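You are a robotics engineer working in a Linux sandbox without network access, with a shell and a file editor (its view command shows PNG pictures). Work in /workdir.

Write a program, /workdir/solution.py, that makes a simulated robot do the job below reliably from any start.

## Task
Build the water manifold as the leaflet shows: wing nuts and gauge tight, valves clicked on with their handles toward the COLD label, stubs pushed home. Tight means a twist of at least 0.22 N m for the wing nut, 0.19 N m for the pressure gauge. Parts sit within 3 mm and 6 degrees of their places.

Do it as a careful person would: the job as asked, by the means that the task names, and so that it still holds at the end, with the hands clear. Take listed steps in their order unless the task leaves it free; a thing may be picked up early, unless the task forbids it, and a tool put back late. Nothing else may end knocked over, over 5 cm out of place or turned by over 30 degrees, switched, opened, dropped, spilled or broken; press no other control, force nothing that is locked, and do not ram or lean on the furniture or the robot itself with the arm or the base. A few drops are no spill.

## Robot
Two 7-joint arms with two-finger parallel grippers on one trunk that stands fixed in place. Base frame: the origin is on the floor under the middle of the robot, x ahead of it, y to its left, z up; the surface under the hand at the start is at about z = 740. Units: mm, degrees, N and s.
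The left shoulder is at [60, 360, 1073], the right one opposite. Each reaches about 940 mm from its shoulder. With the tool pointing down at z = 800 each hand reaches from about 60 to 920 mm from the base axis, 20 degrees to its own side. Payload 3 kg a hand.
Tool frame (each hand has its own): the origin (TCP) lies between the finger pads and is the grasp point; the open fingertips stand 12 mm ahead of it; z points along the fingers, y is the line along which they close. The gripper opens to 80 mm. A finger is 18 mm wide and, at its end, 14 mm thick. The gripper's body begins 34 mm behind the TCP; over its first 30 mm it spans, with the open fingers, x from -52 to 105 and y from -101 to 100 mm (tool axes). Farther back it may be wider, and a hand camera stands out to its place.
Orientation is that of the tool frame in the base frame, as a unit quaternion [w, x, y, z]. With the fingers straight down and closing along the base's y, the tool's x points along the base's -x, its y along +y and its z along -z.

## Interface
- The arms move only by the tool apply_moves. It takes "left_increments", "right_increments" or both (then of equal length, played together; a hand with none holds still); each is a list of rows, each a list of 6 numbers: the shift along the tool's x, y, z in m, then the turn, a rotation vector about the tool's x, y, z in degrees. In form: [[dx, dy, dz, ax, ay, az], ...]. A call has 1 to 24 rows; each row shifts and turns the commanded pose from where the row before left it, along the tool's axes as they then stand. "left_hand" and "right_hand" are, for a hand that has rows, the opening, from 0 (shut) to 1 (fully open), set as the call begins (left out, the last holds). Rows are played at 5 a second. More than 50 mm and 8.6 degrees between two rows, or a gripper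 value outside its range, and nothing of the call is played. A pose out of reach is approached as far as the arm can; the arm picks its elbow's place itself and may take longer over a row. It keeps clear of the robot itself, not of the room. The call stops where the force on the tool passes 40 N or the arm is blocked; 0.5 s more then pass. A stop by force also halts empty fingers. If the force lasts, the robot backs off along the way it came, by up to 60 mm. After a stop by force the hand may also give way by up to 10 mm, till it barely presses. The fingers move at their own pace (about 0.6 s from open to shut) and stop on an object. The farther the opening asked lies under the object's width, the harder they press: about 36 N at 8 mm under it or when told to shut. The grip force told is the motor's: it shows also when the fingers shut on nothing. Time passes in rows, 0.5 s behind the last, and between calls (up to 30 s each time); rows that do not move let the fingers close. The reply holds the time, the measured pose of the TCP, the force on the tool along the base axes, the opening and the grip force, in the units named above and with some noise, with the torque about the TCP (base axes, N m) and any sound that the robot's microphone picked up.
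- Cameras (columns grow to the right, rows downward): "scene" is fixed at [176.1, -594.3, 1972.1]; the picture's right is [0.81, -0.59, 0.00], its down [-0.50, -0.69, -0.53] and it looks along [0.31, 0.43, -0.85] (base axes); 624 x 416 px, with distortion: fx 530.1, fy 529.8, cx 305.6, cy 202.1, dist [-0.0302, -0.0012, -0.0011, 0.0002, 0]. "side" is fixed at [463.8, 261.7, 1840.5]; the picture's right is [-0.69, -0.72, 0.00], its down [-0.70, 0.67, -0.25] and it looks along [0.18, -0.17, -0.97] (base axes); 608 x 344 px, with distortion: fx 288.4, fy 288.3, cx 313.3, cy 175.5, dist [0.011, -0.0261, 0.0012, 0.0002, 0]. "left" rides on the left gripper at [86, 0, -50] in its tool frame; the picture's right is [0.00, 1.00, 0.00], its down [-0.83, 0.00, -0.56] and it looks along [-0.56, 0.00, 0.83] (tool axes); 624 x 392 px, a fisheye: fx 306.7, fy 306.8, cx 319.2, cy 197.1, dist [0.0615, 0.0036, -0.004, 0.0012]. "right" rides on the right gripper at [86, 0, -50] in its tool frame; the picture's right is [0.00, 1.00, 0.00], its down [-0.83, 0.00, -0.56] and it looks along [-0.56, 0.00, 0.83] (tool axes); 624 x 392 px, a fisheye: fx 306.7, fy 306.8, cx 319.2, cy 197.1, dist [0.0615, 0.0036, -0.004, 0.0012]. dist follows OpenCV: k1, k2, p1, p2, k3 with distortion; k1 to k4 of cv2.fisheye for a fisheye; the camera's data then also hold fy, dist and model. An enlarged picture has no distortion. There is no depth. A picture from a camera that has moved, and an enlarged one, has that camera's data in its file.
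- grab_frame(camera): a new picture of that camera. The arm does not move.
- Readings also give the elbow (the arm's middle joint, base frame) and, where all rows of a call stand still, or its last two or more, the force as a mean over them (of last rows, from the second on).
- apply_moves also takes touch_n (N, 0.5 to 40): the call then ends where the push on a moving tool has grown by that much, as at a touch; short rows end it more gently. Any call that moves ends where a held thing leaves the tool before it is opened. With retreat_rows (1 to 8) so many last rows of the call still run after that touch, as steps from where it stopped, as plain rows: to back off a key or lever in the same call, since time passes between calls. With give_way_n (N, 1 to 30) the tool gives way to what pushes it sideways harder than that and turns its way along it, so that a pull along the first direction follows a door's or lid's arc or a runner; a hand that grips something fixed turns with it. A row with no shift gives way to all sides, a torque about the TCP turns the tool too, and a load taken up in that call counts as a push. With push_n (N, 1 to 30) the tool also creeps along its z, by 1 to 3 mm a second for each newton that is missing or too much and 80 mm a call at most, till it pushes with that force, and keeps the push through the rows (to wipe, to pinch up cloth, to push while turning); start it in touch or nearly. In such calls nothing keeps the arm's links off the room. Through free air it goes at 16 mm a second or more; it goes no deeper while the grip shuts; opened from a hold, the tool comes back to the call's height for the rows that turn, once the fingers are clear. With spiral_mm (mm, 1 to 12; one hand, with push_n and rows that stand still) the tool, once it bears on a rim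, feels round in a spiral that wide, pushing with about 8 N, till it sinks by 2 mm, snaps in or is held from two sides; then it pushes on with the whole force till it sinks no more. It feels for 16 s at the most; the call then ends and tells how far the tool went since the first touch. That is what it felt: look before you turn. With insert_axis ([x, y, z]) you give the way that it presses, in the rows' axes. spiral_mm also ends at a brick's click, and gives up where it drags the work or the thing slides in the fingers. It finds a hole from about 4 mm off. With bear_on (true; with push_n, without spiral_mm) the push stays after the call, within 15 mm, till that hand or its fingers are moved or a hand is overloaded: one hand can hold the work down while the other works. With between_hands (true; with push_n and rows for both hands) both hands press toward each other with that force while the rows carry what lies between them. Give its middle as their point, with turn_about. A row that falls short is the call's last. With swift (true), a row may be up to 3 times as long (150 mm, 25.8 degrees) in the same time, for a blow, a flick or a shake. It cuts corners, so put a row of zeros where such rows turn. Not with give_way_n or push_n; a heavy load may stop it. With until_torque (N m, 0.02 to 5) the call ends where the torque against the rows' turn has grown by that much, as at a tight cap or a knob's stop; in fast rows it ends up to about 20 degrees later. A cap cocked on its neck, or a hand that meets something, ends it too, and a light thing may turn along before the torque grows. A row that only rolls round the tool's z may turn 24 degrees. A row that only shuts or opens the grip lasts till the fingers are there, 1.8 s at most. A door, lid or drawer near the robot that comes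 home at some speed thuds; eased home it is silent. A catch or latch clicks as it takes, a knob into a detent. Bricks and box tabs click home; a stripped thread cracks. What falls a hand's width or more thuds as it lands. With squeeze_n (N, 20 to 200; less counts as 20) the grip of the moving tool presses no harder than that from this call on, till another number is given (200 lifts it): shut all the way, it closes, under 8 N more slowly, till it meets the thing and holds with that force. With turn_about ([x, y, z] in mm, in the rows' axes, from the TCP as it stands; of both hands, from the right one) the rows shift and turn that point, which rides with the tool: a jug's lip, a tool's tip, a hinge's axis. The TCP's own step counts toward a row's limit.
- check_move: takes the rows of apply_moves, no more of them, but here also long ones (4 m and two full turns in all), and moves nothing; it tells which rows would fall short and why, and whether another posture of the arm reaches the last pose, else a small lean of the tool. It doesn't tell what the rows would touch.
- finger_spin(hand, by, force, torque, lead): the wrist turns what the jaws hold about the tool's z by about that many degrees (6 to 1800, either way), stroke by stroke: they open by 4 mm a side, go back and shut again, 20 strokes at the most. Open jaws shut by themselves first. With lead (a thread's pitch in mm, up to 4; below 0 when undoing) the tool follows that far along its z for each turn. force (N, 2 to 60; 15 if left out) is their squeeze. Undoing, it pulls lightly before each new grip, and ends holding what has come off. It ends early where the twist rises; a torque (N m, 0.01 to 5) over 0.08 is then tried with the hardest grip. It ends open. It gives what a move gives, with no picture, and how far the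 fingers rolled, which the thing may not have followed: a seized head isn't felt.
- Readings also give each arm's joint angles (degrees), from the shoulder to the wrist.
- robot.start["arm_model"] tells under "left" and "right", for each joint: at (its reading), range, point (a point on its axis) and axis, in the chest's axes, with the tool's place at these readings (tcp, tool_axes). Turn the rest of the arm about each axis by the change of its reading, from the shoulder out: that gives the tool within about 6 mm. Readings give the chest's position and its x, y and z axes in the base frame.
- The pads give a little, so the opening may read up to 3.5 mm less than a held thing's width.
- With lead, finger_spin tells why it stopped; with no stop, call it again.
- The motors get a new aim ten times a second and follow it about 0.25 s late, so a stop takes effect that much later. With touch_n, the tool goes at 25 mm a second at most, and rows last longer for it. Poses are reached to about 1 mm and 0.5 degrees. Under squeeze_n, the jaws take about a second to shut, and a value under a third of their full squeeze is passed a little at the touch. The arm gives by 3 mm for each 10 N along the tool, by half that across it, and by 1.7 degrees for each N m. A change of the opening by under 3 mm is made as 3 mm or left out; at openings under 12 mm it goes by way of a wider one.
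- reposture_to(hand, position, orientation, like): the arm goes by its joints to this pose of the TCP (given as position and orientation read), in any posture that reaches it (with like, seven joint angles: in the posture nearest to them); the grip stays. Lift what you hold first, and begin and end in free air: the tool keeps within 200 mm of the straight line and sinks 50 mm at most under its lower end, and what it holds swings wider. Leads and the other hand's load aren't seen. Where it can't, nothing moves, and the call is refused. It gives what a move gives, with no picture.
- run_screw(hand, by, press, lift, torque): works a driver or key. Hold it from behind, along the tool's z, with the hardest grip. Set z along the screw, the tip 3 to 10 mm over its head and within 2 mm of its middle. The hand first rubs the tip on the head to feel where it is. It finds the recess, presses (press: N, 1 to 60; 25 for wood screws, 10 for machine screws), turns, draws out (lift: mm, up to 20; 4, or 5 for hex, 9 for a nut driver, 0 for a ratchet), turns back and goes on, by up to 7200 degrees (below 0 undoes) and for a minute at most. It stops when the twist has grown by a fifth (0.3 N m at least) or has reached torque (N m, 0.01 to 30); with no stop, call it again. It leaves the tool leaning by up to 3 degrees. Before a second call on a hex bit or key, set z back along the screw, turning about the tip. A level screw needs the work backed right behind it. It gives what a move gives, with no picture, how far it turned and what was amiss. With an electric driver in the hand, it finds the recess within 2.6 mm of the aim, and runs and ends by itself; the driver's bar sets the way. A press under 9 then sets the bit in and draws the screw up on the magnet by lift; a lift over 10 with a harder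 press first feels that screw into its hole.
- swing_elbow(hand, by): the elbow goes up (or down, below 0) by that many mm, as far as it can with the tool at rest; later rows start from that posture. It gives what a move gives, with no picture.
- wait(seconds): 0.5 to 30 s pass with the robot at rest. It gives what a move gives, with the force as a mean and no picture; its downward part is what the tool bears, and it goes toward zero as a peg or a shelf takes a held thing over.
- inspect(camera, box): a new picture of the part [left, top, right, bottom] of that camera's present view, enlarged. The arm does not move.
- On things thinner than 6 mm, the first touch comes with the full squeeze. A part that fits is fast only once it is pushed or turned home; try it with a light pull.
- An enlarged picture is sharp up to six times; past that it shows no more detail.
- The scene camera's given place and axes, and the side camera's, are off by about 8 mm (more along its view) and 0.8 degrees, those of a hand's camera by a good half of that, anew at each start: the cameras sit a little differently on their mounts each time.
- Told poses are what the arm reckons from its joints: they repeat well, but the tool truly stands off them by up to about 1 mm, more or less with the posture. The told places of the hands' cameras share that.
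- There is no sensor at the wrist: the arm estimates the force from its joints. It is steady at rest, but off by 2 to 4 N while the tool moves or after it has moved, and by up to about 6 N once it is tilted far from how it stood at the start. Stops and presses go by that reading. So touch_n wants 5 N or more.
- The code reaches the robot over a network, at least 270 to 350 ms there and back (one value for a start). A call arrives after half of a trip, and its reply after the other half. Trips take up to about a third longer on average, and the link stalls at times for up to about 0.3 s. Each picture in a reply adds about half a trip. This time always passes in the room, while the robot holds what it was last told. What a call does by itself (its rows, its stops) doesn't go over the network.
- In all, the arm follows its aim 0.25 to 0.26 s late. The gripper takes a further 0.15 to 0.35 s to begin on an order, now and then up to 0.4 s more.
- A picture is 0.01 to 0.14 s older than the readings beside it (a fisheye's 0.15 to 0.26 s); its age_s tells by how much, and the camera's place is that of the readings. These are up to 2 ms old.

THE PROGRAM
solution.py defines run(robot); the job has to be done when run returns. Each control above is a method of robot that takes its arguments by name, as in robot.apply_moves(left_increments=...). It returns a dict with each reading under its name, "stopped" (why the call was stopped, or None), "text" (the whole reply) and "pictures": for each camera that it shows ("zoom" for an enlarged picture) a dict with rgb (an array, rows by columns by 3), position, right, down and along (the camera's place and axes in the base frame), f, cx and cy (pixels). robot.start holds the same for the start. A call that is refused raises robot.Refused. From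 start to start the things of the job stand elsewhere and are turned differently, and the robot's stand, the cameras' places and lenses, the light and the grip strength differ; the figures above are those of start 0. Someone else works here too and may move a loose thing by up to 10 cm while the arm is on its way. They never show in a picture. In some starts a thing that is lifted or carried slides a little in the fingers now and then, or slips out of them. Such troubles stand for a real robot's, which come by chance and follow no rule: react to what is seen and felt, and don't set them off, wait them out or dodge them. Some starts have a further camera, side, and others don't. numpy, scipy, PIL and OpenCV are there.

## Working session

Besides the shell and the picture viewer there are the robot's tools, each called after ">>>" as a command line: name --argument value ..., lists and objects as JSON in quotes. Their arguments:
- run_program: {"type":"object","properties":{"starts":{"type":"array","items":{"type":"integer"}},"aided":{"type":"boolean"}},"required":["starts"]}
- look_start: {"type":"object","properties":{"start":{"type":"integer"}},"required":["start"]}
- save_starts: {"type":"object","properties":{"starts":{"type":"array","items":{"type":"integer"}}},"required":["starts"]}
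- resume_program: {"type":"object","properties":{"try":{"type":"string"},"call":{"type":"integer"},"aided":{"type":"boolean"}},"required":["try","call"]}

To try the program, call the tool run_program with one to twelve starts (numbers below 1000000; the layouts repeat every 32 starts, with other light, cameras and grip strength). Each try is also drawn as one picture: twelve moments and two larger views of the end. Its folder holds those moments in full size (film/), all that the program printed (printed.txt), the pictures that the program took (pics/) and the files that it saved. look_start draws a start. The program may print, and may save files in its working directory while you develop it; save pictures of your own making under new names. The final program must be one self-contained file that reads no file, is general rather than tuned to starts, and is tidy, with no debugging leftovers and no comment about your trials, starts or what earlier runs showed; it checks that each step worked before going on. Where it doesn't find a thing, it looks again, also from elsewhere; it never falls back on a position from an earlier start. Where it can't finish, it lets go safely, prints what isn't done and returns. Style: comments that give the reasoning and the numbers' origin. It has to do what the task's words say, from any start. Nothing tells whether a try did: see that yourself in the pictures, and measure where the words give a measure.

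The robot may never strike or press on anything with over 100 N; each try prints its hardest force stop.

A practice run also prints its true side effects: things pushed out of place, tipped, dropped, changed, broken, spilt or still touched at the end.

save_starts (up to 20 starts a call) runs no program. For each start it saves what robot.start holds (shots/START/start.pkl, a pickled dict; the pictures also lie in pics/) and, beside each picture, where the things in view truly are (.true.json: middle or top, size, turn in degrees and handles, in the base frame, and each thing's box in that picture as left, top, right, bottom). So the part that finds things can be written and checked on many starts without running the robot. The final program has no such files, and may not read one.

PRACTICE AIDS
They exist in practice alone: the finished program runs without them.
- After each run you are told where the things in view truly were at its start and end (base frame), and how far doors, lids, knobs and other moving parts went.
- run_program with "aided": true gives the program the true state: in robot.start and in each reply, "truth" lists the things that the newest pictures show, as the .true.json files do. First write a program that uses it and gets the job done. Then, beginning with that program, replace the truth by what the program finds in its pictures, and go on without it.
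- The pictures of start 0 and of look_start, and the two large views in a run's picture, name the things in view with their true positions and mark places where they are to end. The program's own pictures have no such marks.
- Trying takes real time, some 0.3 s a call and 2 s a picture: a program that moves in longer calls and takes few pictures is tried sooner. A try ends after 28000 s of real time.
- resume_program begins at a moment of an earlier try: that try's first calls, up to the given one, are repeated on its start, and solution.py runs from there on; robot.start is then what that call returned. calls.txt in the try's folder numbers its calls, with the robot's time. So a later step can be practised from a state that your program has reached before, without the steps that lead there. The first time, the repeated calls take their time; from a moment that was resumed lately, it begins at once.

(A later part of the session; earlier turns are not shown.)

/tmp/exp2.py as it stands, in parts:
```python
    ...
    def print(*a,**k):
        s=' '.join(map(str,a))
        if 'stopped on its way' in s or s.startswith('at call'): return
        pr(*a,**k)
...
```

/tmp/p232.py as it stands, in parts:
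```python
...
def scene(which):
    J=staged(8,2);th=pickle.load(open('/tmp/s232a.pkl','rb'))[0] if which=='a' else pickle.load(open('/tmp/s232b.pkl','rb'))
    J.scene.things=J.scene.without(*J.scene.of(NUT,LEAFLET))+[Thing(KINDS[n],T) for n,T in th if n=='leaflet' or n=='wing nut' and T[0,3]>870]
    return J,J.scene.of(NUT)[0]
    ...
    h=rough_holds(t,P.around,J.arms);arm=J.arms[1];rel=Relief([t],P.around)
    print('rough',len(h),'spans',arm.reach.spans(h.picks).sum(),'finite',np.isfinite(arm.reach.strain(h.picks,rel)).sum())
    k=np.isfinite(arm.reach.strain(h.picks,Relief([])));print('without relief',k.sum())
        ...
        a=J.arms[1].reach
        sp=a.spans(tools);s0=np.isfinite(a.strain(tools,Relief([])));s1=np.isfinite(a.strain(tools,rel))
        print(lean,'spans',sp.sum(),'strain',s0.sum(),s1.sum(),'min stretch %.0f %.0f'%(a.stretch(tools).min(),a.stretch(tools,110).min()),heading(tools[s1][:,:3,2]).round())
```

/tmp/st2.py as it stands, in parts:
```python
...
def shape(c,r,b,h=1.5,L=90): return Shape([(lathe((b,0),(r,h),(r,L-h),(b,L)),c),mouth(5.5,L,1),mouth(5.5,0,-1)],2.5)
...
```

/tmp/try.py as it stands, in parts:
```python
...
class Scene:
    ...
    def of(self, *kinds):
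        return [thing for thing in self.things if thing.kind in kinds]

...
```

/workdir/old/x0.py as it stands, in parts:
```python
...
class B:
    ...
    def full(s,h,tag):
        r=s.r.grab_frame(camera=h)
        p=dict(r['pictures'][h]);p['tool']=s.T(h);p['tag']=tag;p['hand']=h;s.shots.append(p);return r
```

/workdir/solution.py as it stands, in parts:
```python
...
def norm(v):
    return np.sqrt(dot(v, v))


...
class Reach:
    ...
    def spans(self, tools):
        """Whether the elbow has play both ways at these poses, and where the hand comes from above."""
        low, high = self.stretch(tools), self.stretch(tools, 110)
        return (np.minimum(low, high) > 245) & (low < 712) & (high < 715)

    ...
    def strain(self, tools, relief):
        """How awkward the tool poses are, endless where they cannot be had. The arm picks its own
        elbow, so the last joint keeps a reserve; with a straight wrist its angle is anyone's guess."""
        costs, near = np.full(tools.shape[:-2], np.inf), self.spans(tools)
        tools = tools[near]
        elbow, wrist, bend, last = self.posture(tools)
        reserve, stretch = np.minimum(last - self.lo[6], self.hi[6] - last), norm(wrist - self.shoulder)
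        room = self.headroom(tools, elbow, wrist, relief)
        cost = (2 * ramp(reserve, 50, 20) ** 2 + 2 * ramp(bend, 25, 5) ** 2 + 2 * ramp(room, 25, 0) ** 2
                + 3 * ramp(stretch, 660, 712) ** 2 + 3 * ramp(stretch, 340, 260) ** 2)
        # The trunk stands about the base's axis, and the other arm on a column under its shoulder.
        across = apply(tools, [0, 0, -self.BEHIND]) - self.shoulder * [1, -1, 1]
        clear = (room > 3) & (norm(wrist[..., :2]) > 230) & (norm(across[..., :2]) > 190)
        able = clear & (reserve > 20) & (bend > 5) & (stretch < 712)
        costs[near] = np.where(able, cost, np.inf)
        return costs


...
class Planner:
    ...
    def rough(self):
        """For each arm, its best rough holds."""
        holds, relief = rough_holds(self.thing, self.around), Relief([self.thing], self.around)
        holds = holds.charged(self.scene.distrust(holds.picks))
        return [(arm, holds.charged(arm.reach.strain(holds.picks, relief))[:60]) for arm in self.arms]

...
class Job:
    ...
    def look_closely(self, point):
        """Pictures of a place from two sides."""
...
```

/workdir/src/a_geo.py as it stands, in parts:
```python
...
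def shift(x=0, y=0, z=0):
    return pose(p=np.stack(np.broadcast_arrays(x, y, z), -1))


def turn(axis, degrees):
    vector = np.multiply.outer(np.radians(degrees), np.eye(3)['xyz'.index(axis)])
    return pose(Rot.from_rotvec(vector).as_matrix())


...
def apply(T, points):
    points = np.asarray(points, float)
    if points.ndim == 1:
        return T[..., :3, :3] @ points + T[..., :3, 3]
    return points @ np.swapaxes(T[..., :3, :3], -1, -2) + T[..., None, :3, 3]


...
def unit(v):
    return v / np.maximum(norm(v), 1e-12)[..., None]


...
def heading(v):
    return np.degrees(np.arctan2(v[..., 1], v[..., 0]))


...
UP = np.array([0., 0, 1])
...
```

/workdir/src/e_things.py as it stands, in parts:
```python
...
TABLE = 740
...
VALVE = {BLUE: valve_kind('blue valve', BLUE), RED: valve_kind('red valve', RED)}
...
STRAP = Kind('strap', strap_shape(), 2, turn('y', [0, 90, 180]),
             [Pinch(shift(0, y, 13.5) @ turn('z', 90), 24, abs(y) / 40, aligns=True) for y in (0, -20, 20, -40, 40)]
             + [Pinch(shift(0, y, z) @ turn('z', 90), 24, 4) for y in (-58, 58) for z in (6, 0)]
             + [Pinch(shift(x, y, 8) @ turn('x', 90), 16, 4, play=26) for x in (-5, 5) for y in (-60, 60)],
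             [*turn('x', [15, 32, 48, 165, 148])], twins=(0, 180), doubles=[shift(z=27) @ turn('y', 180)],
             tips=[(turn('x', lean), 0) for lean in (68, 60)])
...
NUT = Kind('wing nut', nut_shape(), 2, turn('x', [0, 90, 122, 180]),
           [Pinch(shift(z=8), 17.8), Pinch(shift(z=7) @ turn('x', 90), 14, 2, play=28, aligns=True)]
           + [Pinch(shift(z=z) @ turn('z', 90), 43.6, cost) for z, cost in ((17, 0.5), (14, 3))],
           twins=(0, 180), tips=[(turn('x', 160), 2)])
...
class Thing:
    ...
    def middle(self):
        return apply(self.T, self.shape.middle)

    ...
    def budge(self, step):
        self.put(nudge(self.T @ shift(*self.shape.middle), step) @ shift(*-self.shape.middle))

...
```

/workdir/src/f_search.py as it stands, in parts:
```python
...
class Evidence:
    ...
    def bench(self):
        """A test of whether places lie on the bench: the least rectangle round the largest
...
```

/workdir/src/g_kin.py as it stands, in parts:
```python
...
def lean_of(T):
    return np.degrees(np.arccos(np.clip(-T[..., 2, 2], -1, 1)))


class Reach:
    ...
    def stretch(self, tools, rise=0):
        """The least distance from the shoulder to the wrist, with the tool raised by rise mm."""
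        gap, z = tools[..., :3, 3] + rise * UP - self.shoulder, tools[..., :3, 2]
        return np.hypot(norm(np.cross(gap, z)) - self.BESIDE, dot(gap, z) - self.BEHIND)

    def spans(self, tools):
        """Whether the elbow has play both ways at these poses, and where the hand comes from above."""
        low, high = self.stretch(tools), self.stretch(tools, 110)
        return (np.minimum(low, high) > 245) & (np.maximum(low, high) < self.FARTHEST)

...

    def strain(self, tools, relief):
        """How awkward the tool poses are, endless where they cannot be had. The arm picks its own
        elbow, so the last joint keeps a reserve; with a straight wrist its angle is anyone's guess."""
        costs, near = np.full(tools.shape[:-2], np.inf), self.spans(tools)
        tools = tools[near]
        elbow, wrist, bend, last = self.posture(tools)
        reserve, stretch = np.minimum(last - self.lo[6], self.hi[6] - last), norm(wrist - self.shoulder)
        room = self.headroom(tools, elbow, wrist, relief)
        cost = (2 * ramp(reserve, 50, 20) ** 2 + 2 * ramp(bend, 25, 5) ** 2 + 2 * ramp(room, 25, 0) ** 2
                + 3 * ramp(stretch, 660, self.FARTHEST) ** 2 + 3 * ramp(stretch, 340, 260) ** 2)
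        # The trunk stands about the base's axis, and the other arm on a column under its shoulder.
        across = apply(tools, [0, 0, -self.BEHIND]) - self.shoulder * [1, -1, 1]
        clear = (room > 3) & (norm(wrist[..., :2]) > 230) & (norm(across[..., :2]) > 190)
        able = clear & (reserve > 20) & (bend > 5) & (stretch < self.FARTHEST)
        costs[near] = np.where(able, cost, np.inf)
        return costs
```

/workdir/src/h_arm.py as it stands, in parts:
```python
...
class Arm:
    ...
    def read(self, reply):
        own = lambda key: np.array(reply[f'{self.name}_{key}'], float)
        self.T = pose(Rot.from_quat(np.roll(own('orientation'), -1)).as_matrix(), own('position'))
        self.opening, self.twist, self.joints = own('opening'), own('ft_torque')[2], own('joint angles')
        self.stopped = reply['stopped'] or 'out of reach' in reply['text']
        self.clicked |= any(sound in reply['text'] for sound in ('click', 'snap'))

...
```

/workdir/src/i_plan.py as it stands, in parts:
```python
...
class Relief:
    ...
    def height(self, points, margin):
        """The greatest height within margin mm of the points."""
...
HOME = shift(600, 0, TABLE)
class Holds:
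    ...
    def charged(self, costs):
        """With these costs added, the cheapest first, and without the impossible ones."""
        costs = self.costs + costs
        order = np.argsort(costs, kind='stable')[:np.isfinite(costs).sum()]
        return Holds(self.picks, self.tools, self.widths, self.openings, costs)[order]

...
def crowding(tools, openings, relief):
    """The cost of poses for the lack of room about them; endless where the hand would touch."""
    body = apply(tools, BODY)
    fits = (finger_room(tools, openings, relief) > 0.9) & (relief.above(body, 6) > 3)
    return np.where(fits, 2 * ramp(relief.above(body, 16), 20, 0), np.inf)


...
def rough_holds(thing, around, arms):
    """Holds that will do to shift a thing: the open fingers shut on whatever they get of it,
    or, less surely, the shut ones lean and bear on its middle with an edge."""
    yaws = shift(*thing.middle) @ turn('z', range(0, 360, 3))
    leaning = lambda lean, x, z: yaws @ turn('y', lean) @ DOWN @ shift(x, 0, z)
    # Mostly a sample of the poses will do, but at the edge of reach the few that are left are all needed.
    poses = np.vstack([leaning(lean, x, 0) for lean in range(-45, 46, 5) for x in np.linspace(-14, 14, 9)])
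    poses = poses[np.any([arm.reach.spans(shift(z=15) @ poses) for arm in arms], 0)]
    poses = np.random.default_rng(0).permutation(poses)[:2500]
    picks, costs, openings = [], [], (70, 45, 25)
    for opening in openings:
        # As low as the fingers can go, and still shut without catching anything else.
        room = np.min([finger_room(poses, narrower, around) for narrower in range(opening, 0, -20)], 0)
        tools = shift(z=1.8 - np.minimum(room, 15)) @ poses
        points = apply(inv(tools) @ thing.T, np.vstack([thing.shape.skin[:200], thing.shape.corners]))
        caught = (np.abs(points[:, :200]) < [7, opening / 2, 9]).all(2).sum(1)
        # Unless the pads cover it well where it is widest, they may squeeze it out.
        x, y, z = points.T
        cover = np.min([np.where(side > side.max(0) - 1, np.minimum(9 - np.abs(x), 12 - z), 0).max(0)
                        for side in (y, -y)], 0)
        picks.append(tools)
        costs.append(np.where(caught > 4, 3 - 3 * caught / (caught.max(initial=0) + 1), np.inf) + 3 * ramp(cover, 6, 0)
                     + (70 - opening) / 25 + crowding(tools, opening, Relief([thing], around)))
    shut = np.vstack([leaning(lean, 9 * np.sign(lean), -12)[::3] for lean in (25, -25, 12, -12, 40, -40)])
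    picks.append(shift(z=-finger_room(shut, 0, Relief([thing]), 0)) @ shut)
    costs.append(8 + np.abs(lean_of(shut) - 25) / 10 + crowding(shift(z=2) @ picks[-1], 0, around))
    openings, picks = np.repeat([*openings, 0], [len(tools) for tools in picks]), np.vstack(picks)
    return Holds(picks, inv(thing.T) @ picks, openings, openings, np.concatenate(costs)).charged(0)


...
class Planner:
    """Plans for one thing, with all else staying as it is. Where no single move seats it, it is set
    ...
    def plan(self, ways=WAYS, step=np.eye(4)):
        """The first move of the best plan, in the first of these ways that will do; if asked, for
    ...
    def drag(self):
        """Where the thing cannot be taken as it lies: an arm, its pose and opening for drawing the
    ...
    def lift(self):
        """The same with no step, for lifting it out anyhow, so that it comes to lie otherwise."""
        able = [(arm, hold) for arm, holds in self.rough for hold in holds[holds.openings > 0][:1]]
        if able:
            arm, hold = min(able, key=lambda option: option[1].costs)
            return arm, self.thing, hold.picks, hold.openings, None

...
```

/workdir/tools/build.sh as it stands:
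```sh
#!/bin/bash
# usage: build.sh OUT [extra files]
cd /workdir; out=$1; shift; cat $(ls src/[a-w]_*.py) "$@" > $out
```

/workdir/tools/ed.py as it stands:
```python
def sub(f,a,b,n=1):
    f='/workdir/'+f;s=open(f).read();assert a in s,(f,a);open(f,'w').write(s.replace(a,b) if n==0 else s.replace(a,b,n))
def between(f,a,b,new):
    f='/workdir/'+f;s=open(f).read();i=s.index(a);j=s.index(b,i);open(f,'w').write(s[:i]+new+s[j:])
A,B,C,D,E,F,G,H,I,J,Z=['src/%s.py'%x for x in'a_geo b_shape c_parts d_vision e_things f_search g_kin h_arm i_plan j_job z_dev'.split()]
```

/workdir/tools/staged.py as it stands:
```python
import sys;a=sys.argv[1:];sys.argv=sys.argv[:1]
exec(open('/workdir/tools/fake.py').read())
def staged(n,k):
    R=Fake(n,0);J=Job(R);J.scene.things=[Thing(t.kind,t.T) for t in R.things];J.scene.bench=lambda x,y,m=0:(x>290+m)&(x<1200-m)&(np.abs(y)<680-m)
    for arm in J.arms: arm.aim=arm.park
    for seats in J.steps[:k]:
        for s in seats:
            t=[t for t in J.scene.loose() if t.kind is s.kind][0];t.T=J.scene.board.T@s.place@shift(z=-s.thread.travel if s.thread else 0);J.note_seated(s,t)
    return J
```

```bash
cd /workdir && cat > /tmp/p8.py <<'EOF'
import sys;sys.argv=sys.argv[:1]
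exec(open('/workdir/tools/staged.py').read())
np.set_printoptions(precision=1,suppress=True,linewidth=200)
def show(J,t,seat):
    t0=time.time();P=Planner(J.scene,J.arms,t,seat);m=P.plan()
    r=P.drag();print(t.kind.name,t.middle,'plan',bool(m),'drag',r and (r[0].name,int(r[3]),lean_of(r[2]).round(),heading(r[2][:3,1]).round(),r[2][:3,3]-t.middle,r[4][:3,3],r[0].reach.stretch(r[2]).round(1)),'%.1f s'%(time.time()-t0))
    return P
J=staged(8,0);t=max(J.scene.of(NUT),key=lambda t:t.middle[0]);show(J,t,J.steps[2][1])
T0=t.T
rng=np.random.default_rng(1)
for k in range(8):
    t.T=T0;t.budge(np.r_[rng.normal(0,2,2),0,0,0,rng.normal(0,.06)]);show(J,t,J.steps[2][1])
t.T=shift(200,0,0)@T0;P=show(J,t,J.steps[2][1]);print(P.lift())
J=staged(10,0)
for t in J.scene.of(STRAP,*VALVE.values()):
    seat=[s for s in sum(J.steps,[]) if s.kind is t.kind][0];show(J,t,seat)
EOF
python3 /tmp/p8.py
```

```text
wing nut [ 899.8 -118.9  748.9] plan False drag ('right', 70, np.float64(30.0), np.float64(129.0), array([-7.1, -5.7,  7.8]), array([-46. , -38.6,   0. ]), np.float64(714.6)) 0.9 s
wing nut [ 900.4 -117.2  748.9] plan False drag ('right', 45, np.float64(25.0), np.float64(-81.0), array([-12.5,  -2. ,   7.6]), array([-56.4, -20.5,   0. ]), np.float64(715.2)) 0.8 s
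wing nut [ 897.1 -117.1  748.9] plan False drag ('right', 70, np.float64(30.0), np.float64(129.0), array([-7.1, -5.7,  7.8]), array([-46. , -38.6,   0. ]), np.float64(712.5)) 1.0 s
wing nut [ 898.7 -117.7  748.9] plan False drag ('right', 70, np.float64(30.0), np.float64(129.0), array([-7.1, -5.7,  7.8]), array([-46. , -38.6,   0. ]), np.float64(713.8)) 0.9 s
wing nut [ 900.3 -118.8  748.9] plan True drag ('right', 70, np.float64(30.0), np.float64(126.0), array([-7.4, -5.3,  7.8]), array([-46. , -38.6,   0. ]), np.float64(713.6)) 0.8 s
wing nut [ 898.3 -119.2  748.9] plan False drag ('right', 70, np.float64(30.0), np.float64(126.0), array([-4.9, -3.6,  7.8]), array([-46. , -38.6,   0. ]), np.float64(714.3)) 0.9 s
wing nut [ 901.  -118.8  748.9] plan False drag ('right', 70, np.float64(30.0), np.float64(126.0), array([-7.4, -5.3,  7.8]), array([-46. , -38.6,   0. ]), np.float64(714.2)) 0.9 s
wing nut [ 898.2 -119.4  748.9] plan False drag ('right', 70, np.float64(30.0), np.float64(129.0), array([-7.1, -5.7,  7.8]), array([-46. , -38.6,   0. ]), np.float64(713.0)) 1.0 s
wing nut [ 899.2 -116.3  748.9] plan True drag ('right', 70, np.float64(30.0), np.float64(129.0), array([-7.1, -5.7,  7.8]), array([-46. , -38.6,   0. ]), np.float64(714.6)) 1.0 s
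wing nut [1099.8 -118.9  748.9] plan False drag None 0.3 s
None
strap [474.3 -46.9 748.2] plan True drag ('left', 45, np.float64(5.0), np.float64(-0.0), array([  0. , -10.5,   7.7]), array([-46. ,  38.6,   0. ]), np.float64(523.8)) 0.8 s
strap [ 490.4 -413.2  749.9] plan True drag ('right', 70, np.float64(15.0), np.float64(114.0), array([-3.1, -1.4,  5.8]), array([10.4, 59.1,  0. ]), np.float64(403.7)) 0.8 s
blue valve [573.2 298.1 761. ] plan True drag None 2.2 s
red valve [475.6 437.4 751.1] plan True drag ('left', 70, np.float64(15.0), np.float64(24.0), array([-1.4,  3.1,  4.7]), array([-30., -52.,   0.]), np.float64(366.0)) 2.9 s
red valve [436.4  97.1 751.3] plan True drag ('right', 70, np.float64(5.0), np.float64(93.0), array([-3.5, -0.2,  3.2]), array([-10.4, -59.1,   0. ]), np.float64(525.2)) 1.7 s
blue valve [497.5 364.6 752.8] plan False drag ('left', 70, np.float64(10.0), np.float64(123.0), array([-5.8, -3.8, 12.1]), array([-30., -52.,   0.]), np.float64(386.1)) 2.7 s
blue valve [752.4 361.5 751. ] plan True drag ('left', 70, np.float64(0.0), np.float64(-30.0), array([1.8, 3. , 2.8]), array([ 10.4, -59.1,   0. ]), np.float64(616.3)) 2.7 s
```

```bash
cd /workdir && cat > /tmp/e2.py <<'EOF'
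exec(open('/workdir/tools/ed.py').read())
between(I,"        thing = self.thing\n        outline","    def lift(",'''        thing, options = self.thing, []
        outline, outward = apply(thing.T, thing.shape.skin[:150]), unit((thing.middle - HOME[:3, 3]) * [1, 1, 0])
        for (length, cost), way in itertools.product(((60, 0), (100, 2), (30, 3)), turn('z', range(0, 360, 20))[:, :3, 0]):
            path, able = outline + np.linspace(10, length + 8, 12)[:, None, None] * way, []
            if self.around.height(path, 2).max() > TABLE or not self.scene.bench(*path[-1].T[:2], 20).all():
                continue
            for arm, holds in self.rough:
                ends = [shift(*share * length * way + UP) @ holds.picks for share in (0.33, 0.67, 1)]
                ease = np.max([arm.reach.strain(tools, self.around)
                               + crowding(tools, holds.openings, self.around) for tools in ends], 0)
                # A sure hold counts most; after that, a way that leads toward the middle of the bench.
                able += [(hold, arm, length * way) for hold in holds.charged(ease / 3 + cost + way @ outward)[:1]]
            options += sorted(able, key=lambda option: option[0].costs)[:1]
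        for hold, arm, step in sorted(options, key=lambda option: option[0].costs):
            if self.plan(step=shift(*step)):
                return arm, thing, hold.picks, hold.openings, shift(*step)

''')
EOF
python3 /tmp/e2.py; sed -i 's/;m=P.plan()$/;m=P.plan();m and print("   plan",m.width,m.opening,lean_of(m.pick).round(),heading(m.pick[:3,1]).round(),m.pick[:3,3]-t.middle,m.arm.reach.stretch(m.pick).round(1))/' /tmp/p8.py; python3 /tmp/p8.py; python3 /tmp/p232.py 2>&1 | grep drag
```

```text
wing nut [ 899.8 -118.9  748.9] plan False drag ('right', 70, np.float64(30.0), np.float64(129.0), array([-7.1, -5.7,  7.8]), array([-46. , -38.6,   0. ]), np.float64(714.6)) 1.4 s
wing nut [ 900.4 -117.2  748.9] plan False drag ('right', 70, np.float64(30.0), np.float64(126.0), array([-7.4, -5.3,  7.8]), array([-46. , -38.6,   0. ]), np.float64(714.1)) 1.3 s
wing nut [ 897.1 -117.1  748.9] plan False drag ('right', 70, np.float64(30.0), np.float64(129.0), array([-7.1, -5.7,  7.8]), array([-46. , -38.6,   0. ]), np.float64(712.5)) 1.4 s
wing nut [ 898.7 -117.7  748.9] plan False drag ('right', 70, np.float64(30.0), np.float64(129.0), array([-7.1, -5.7,  7.8]), array([-46. , -38.6,   0. ]), np.float64(713.8)) 1.3 s
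   plan 14.0 80.0 35.0 -78.0 [2.4 3.1 8.1] 714.5
wing nut [ 900.3 -118.8  748.9] plan True drag ('right', 70, np.float64(30.0), np.float64(126.0), array([-7.4, -5.3,  7.8]), array([-46. , -38.6,   0. ]), np.float64(713.6)) 1.4 s
wing nut [ 898.3 -119.2  748.9] plan False drag ('right', 70, np.float64(30.0), np.float64(126.0), array([-4.9, -3.6,  7.8]), array([-46. , -38.6,   0. ]), np.float64(714.3)) 1.4 s
wing nut [ 901.  -118.8  748.9] plan False drag ('right', 70, np.float64(30.0), np.float64(126.0), array([-7.4, -5.3,  7.8]), array([-46. , -38.6,   0. ]), np.float64(714.2)) 1.3 s
wing nut [ 898.2 -119.4  748.9] plan False drag ('right', 70, np.float64(30.0), np.float64(126.0), array([-4.9, -3.6,  7.8]), array([-46. , -38.6,   0. ]), np.float64(714.2)) 1.3 s
   plan 14.0 80.0 35.0 -76.0 [2.3 3.1 8.1] 714.0
wing nut [ 899.2 -116.3  748.9] plan True drag ('right', 70, np.float64(30.0), np.float64(129.0), array([-7.1, -5.7,  7.8]), array([-46. , -38.6,   0. ]), np.float64(714.6)) 1.2 s
wing nut [1099.8 -118.9  748.9] plan False drag None 0.3 s
None
   plan 24.0 34.0 0.0 -4.0 [0. 0. 7.] 504.9
strap [474.3 -46.9 748.2] plan True drag ('left', 45, np.float64(5.0), np.float64(-0.0), array([  0. , -10.5,   7.7]), array([-46. ,  38.6,   0. ]), np.float64(523.8)) 1.1 s
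   plan 24.0 34.0 10.0 70.0 [-0.   0.   5.5] 394.6
strap [ 490.4 -413.2  749.9] plan True drag ('right', 70, np.float64(15.0), np.float64(114.0), array([-3.1, -1.4,  5.8]), array([10.4, 59.1,  0. ]), np.float64(403.7)) 1.2 s
   plan 56.0 66.0 12.0 20.0 [-1.9  5.1  5.9] 451.2
blue valve [573.2 298.1 761. ] plan True drag None 2.1 s
   plan 24.0 34.0 13.0 126.0 [-22.6  -9.8   4.7] 367.9
red valve [475.6 437.4 751.1] plan True drag ('left', 70, np.float64(15.0), np.float64(24.0), array([-1.4,  3.1,  4.7]), array([-30., -52.,   0.]), np.float64(366.0)) 3.1 s
   plan 24.0 34.0 52.0 -174.0 [ 3.  24.5  6. ] 686.5
red valve [436.4  97.1 751.3] plan True drag ('right', 70, np.float64(5.0), np.float64(93.0), array([-3.5, -0.2,  3.2]), array([-10.4, -59.1,   0. ]), np.float64(525.2)) 2.1 s
blue valve [497.5 364.6 752.8] plan False drag ('left', 70, np.float64(10.0), np.float64(123.0), array([-5.8, -3.8, 12.1]), array([-30., -52.,   0.]), np.float64(386.1)) 3.0 s
   plan 24.0 34.0 3.0 60.0 [ 18.2 -16.6   3.5] 624.1
blue valve [752.4 361.5 751. ] plan True drag ('left', 70, np.float64(0.0), np.float64(-30.0), array([1.8, 3. , 2.8]), array([ 10.4, -59.1,   0. ]), np.float64(616.3)) 3.5 s
drag (np.int64(70), np.float64(30.0), np.float64(126.0), array([-7.4, -5.3,  7.8]), array([-56.4,  20.5,   0. ]))
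drag None
```

```bash
cd /workdir && cp old/src_0650/g_kin.py src/g_kin.py && cat > /tmp/e3.py <<'EOF'
exec(open('/workdir/tools/ed.py').read())
sub(G,"def spans(self, tools):","def spans(self, tools, farthest):")
sub(G,"(low < 712) & (high < 715)","(low < farthest) & (high < 715)")
sub(G,'''    def strain(self, tools, relief):
        """How awkward the tool poses are, endless where they cannot be had. The arm picks its own
        elbow, so the last joint keeps a reserve; with a straight wrist its angle is anyone's guess."""
        costs, near = np.full(tools.shape[:-2], np.inf), self.spans(tools)
''','''    def strain(self, tools, relief, farthest=712):
        """How awkward the tool poses are, endless where they cannot be had. The arm picks its own
        elbow, so the last joint keeps a reserve; with a straight wrist its angle is anyone's guess.
        The wrist stays within farthest of the shoulder; at 719 mm the elbow would be straight."""
        costs, near = np.full(tools.shape[:-2], np.inf), self.spans(tools, farthest)
''')
sub(G,"(stretch < 712)","(stretch < farthest)")
sub(I,"arm.reach.spans(shift(z=15) @ poses)","arm.reach.spans(poses, 720)")
sub(I,'''"""For each arm, its best rough holds."""''','''"""For each arm, its best rough holds; as these need not be met exactly, it may stretch farther."""''')
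sub(I,"arm.reach.strain(holds.picks, relief))[:60]","arm.reach.strain(holds.picks, relief, 715))[:60]")
sub(I,'''        for (length, cost), way in itertools.product(((60, 0), (100, 2), (30, 3)), turn('z', range(0, 360, 20))[:, :3, 0]):
''','''        ways = turn('z', range(0, 360, 20))[:, :3, 0]
        for (length, cost), way in itertools.product(((60, 0), (100, 2), (30, 3)), ways):
''')
EOF
python3 /tmp/e3.py; sed -i 's/spans(h.picks)/spans(h.picks,715)/; s/a.spans(tools)/a.spans(tools,715)/' /tmp/p232.py; python3 /tmp/p8.py | head -12; python3 /tmp/p232.py 2>&1 | grep drag
cat > /tmp/exp8.py <<'EOF'


def experiment(J,R):
    J.survey()
    if J.scene.of(NUT) and max(t.middle[0] for t in J.scene.of(NUT))>870:
        t=max(J.scene.of(NUT),key=lambda t:t.middle[0]);seat=J.steps[2][1]
    else:
        t=min([t for t in J.scene.of(*VALVE.values())],key=lambda t:norm(t.middle[:2]-[497,364]));seat=[s for s in J.steps[4] if s.kind is t.kind][0]
    r=Planner(J.scene,J.arms,t,seat).drag()
    print('before',t.middle,'hold',r and (int(r[3]),lean_of(r[2]).round(),heading(r[2][:3,1]).round(),r[2][:3,3]-t.middle,r[4][:3,3]))
    survey=J.survey;J.survey=lambda:None
    J.drag(*r)
    for v in J.look_closely(t.middle): pass
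EOF
tools/build.sh solution.py src/z_dev.py /tmp/exp8.py
```

```text
wing nut [ 899.8 -118.9  748.9] plan False drag ('right', 70, np.float64(30.0), np.float64(126.0), array([-7.4, -5.3,  7.8]), array([-46. , -38.6,   0. ]), np.float64(713.1)) 1.5 s
wing nut [ 900.4 -117.2  748.9] plan False drag ('right', 70, np.float64(30.0), np.float64(126.0), array([-7.4, -5.3,  7.8]), array([-46. , -38.6,   0. ]), np.float64(714.1)) 1.4 s
wing nut [ 897.1 -117.1  748.9] plan False drag ('right', 70, np.float64(30.0), np.float64(126.0), array([-4.9, -3.6,  7.8]), array([-46. , -38.6,   0. ]), np.float64(713.8)) 1.4 s
wing nut [ 898.7 -117.7  748.9] plan False drag ('right', 70, np.float64(30.0), np.float64(129.0), array([-7.1, -5.7,  7.8]), array([-46. , -38.6,   0. ]), np.float64(713.8)) 1.3 s
wing nut [ 900.3 -118.8  748.9] plan False drag ('right', 70, np.float64(30.0), np.float64(126.0), array([-7.4, -5.3,  7.8]), array([-46. , -38.6,   0. ]), np.float64(713.6)) 1.3 s
wing nut [ 898.3 -119.2  748.9] plan False drag ('right', 70, np.float64(30.0), np.float64(126.0), array([-4.9, -3.6,  7.8]), array([-46. , -38.6,   0. ]), np.float64(714.3)) 1.4 s
wing nut [ 901.  -118.8  748.9] plan False drag ('right', 70, np.float64(30.0), np.float64(126.0), array([-7.4, -5.3,  7.8]), array([-46. , -38.6,   0. ]), np.float64(714.2)) 1.4 s
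wing nut [ 898.2 -119.4  748.9] plan False drag ('right', 70, np.float64(30.0), np.float64(126.0), array([-4.9, -3.6,  7.8]), array([-46. , -38.6,   0. ]), np.float64(714.2)) 1.3 s
wing nut [ 899.2 -116.3  748.9] plan False drag ('right', 70, np.float64(30.0), np.float64(126.0), array([-7.4, -5.3,  7.8]), array([-46. , -38.6,   0. ]), np.float64(713.2)) 1.3 s
wing nut [1099.8 -118.9  748.9] plan False drag None 0.3 s
None
   plan 24.0 34.0 0.0 -4.0 [0. 0. 7.] 504.9
drag (np.int64(70), np.float64(30.0), np.float64(126.0), array([-7.4, -5.3,  7.8]), array([-60.,   0.,   0.]))
drag None
```

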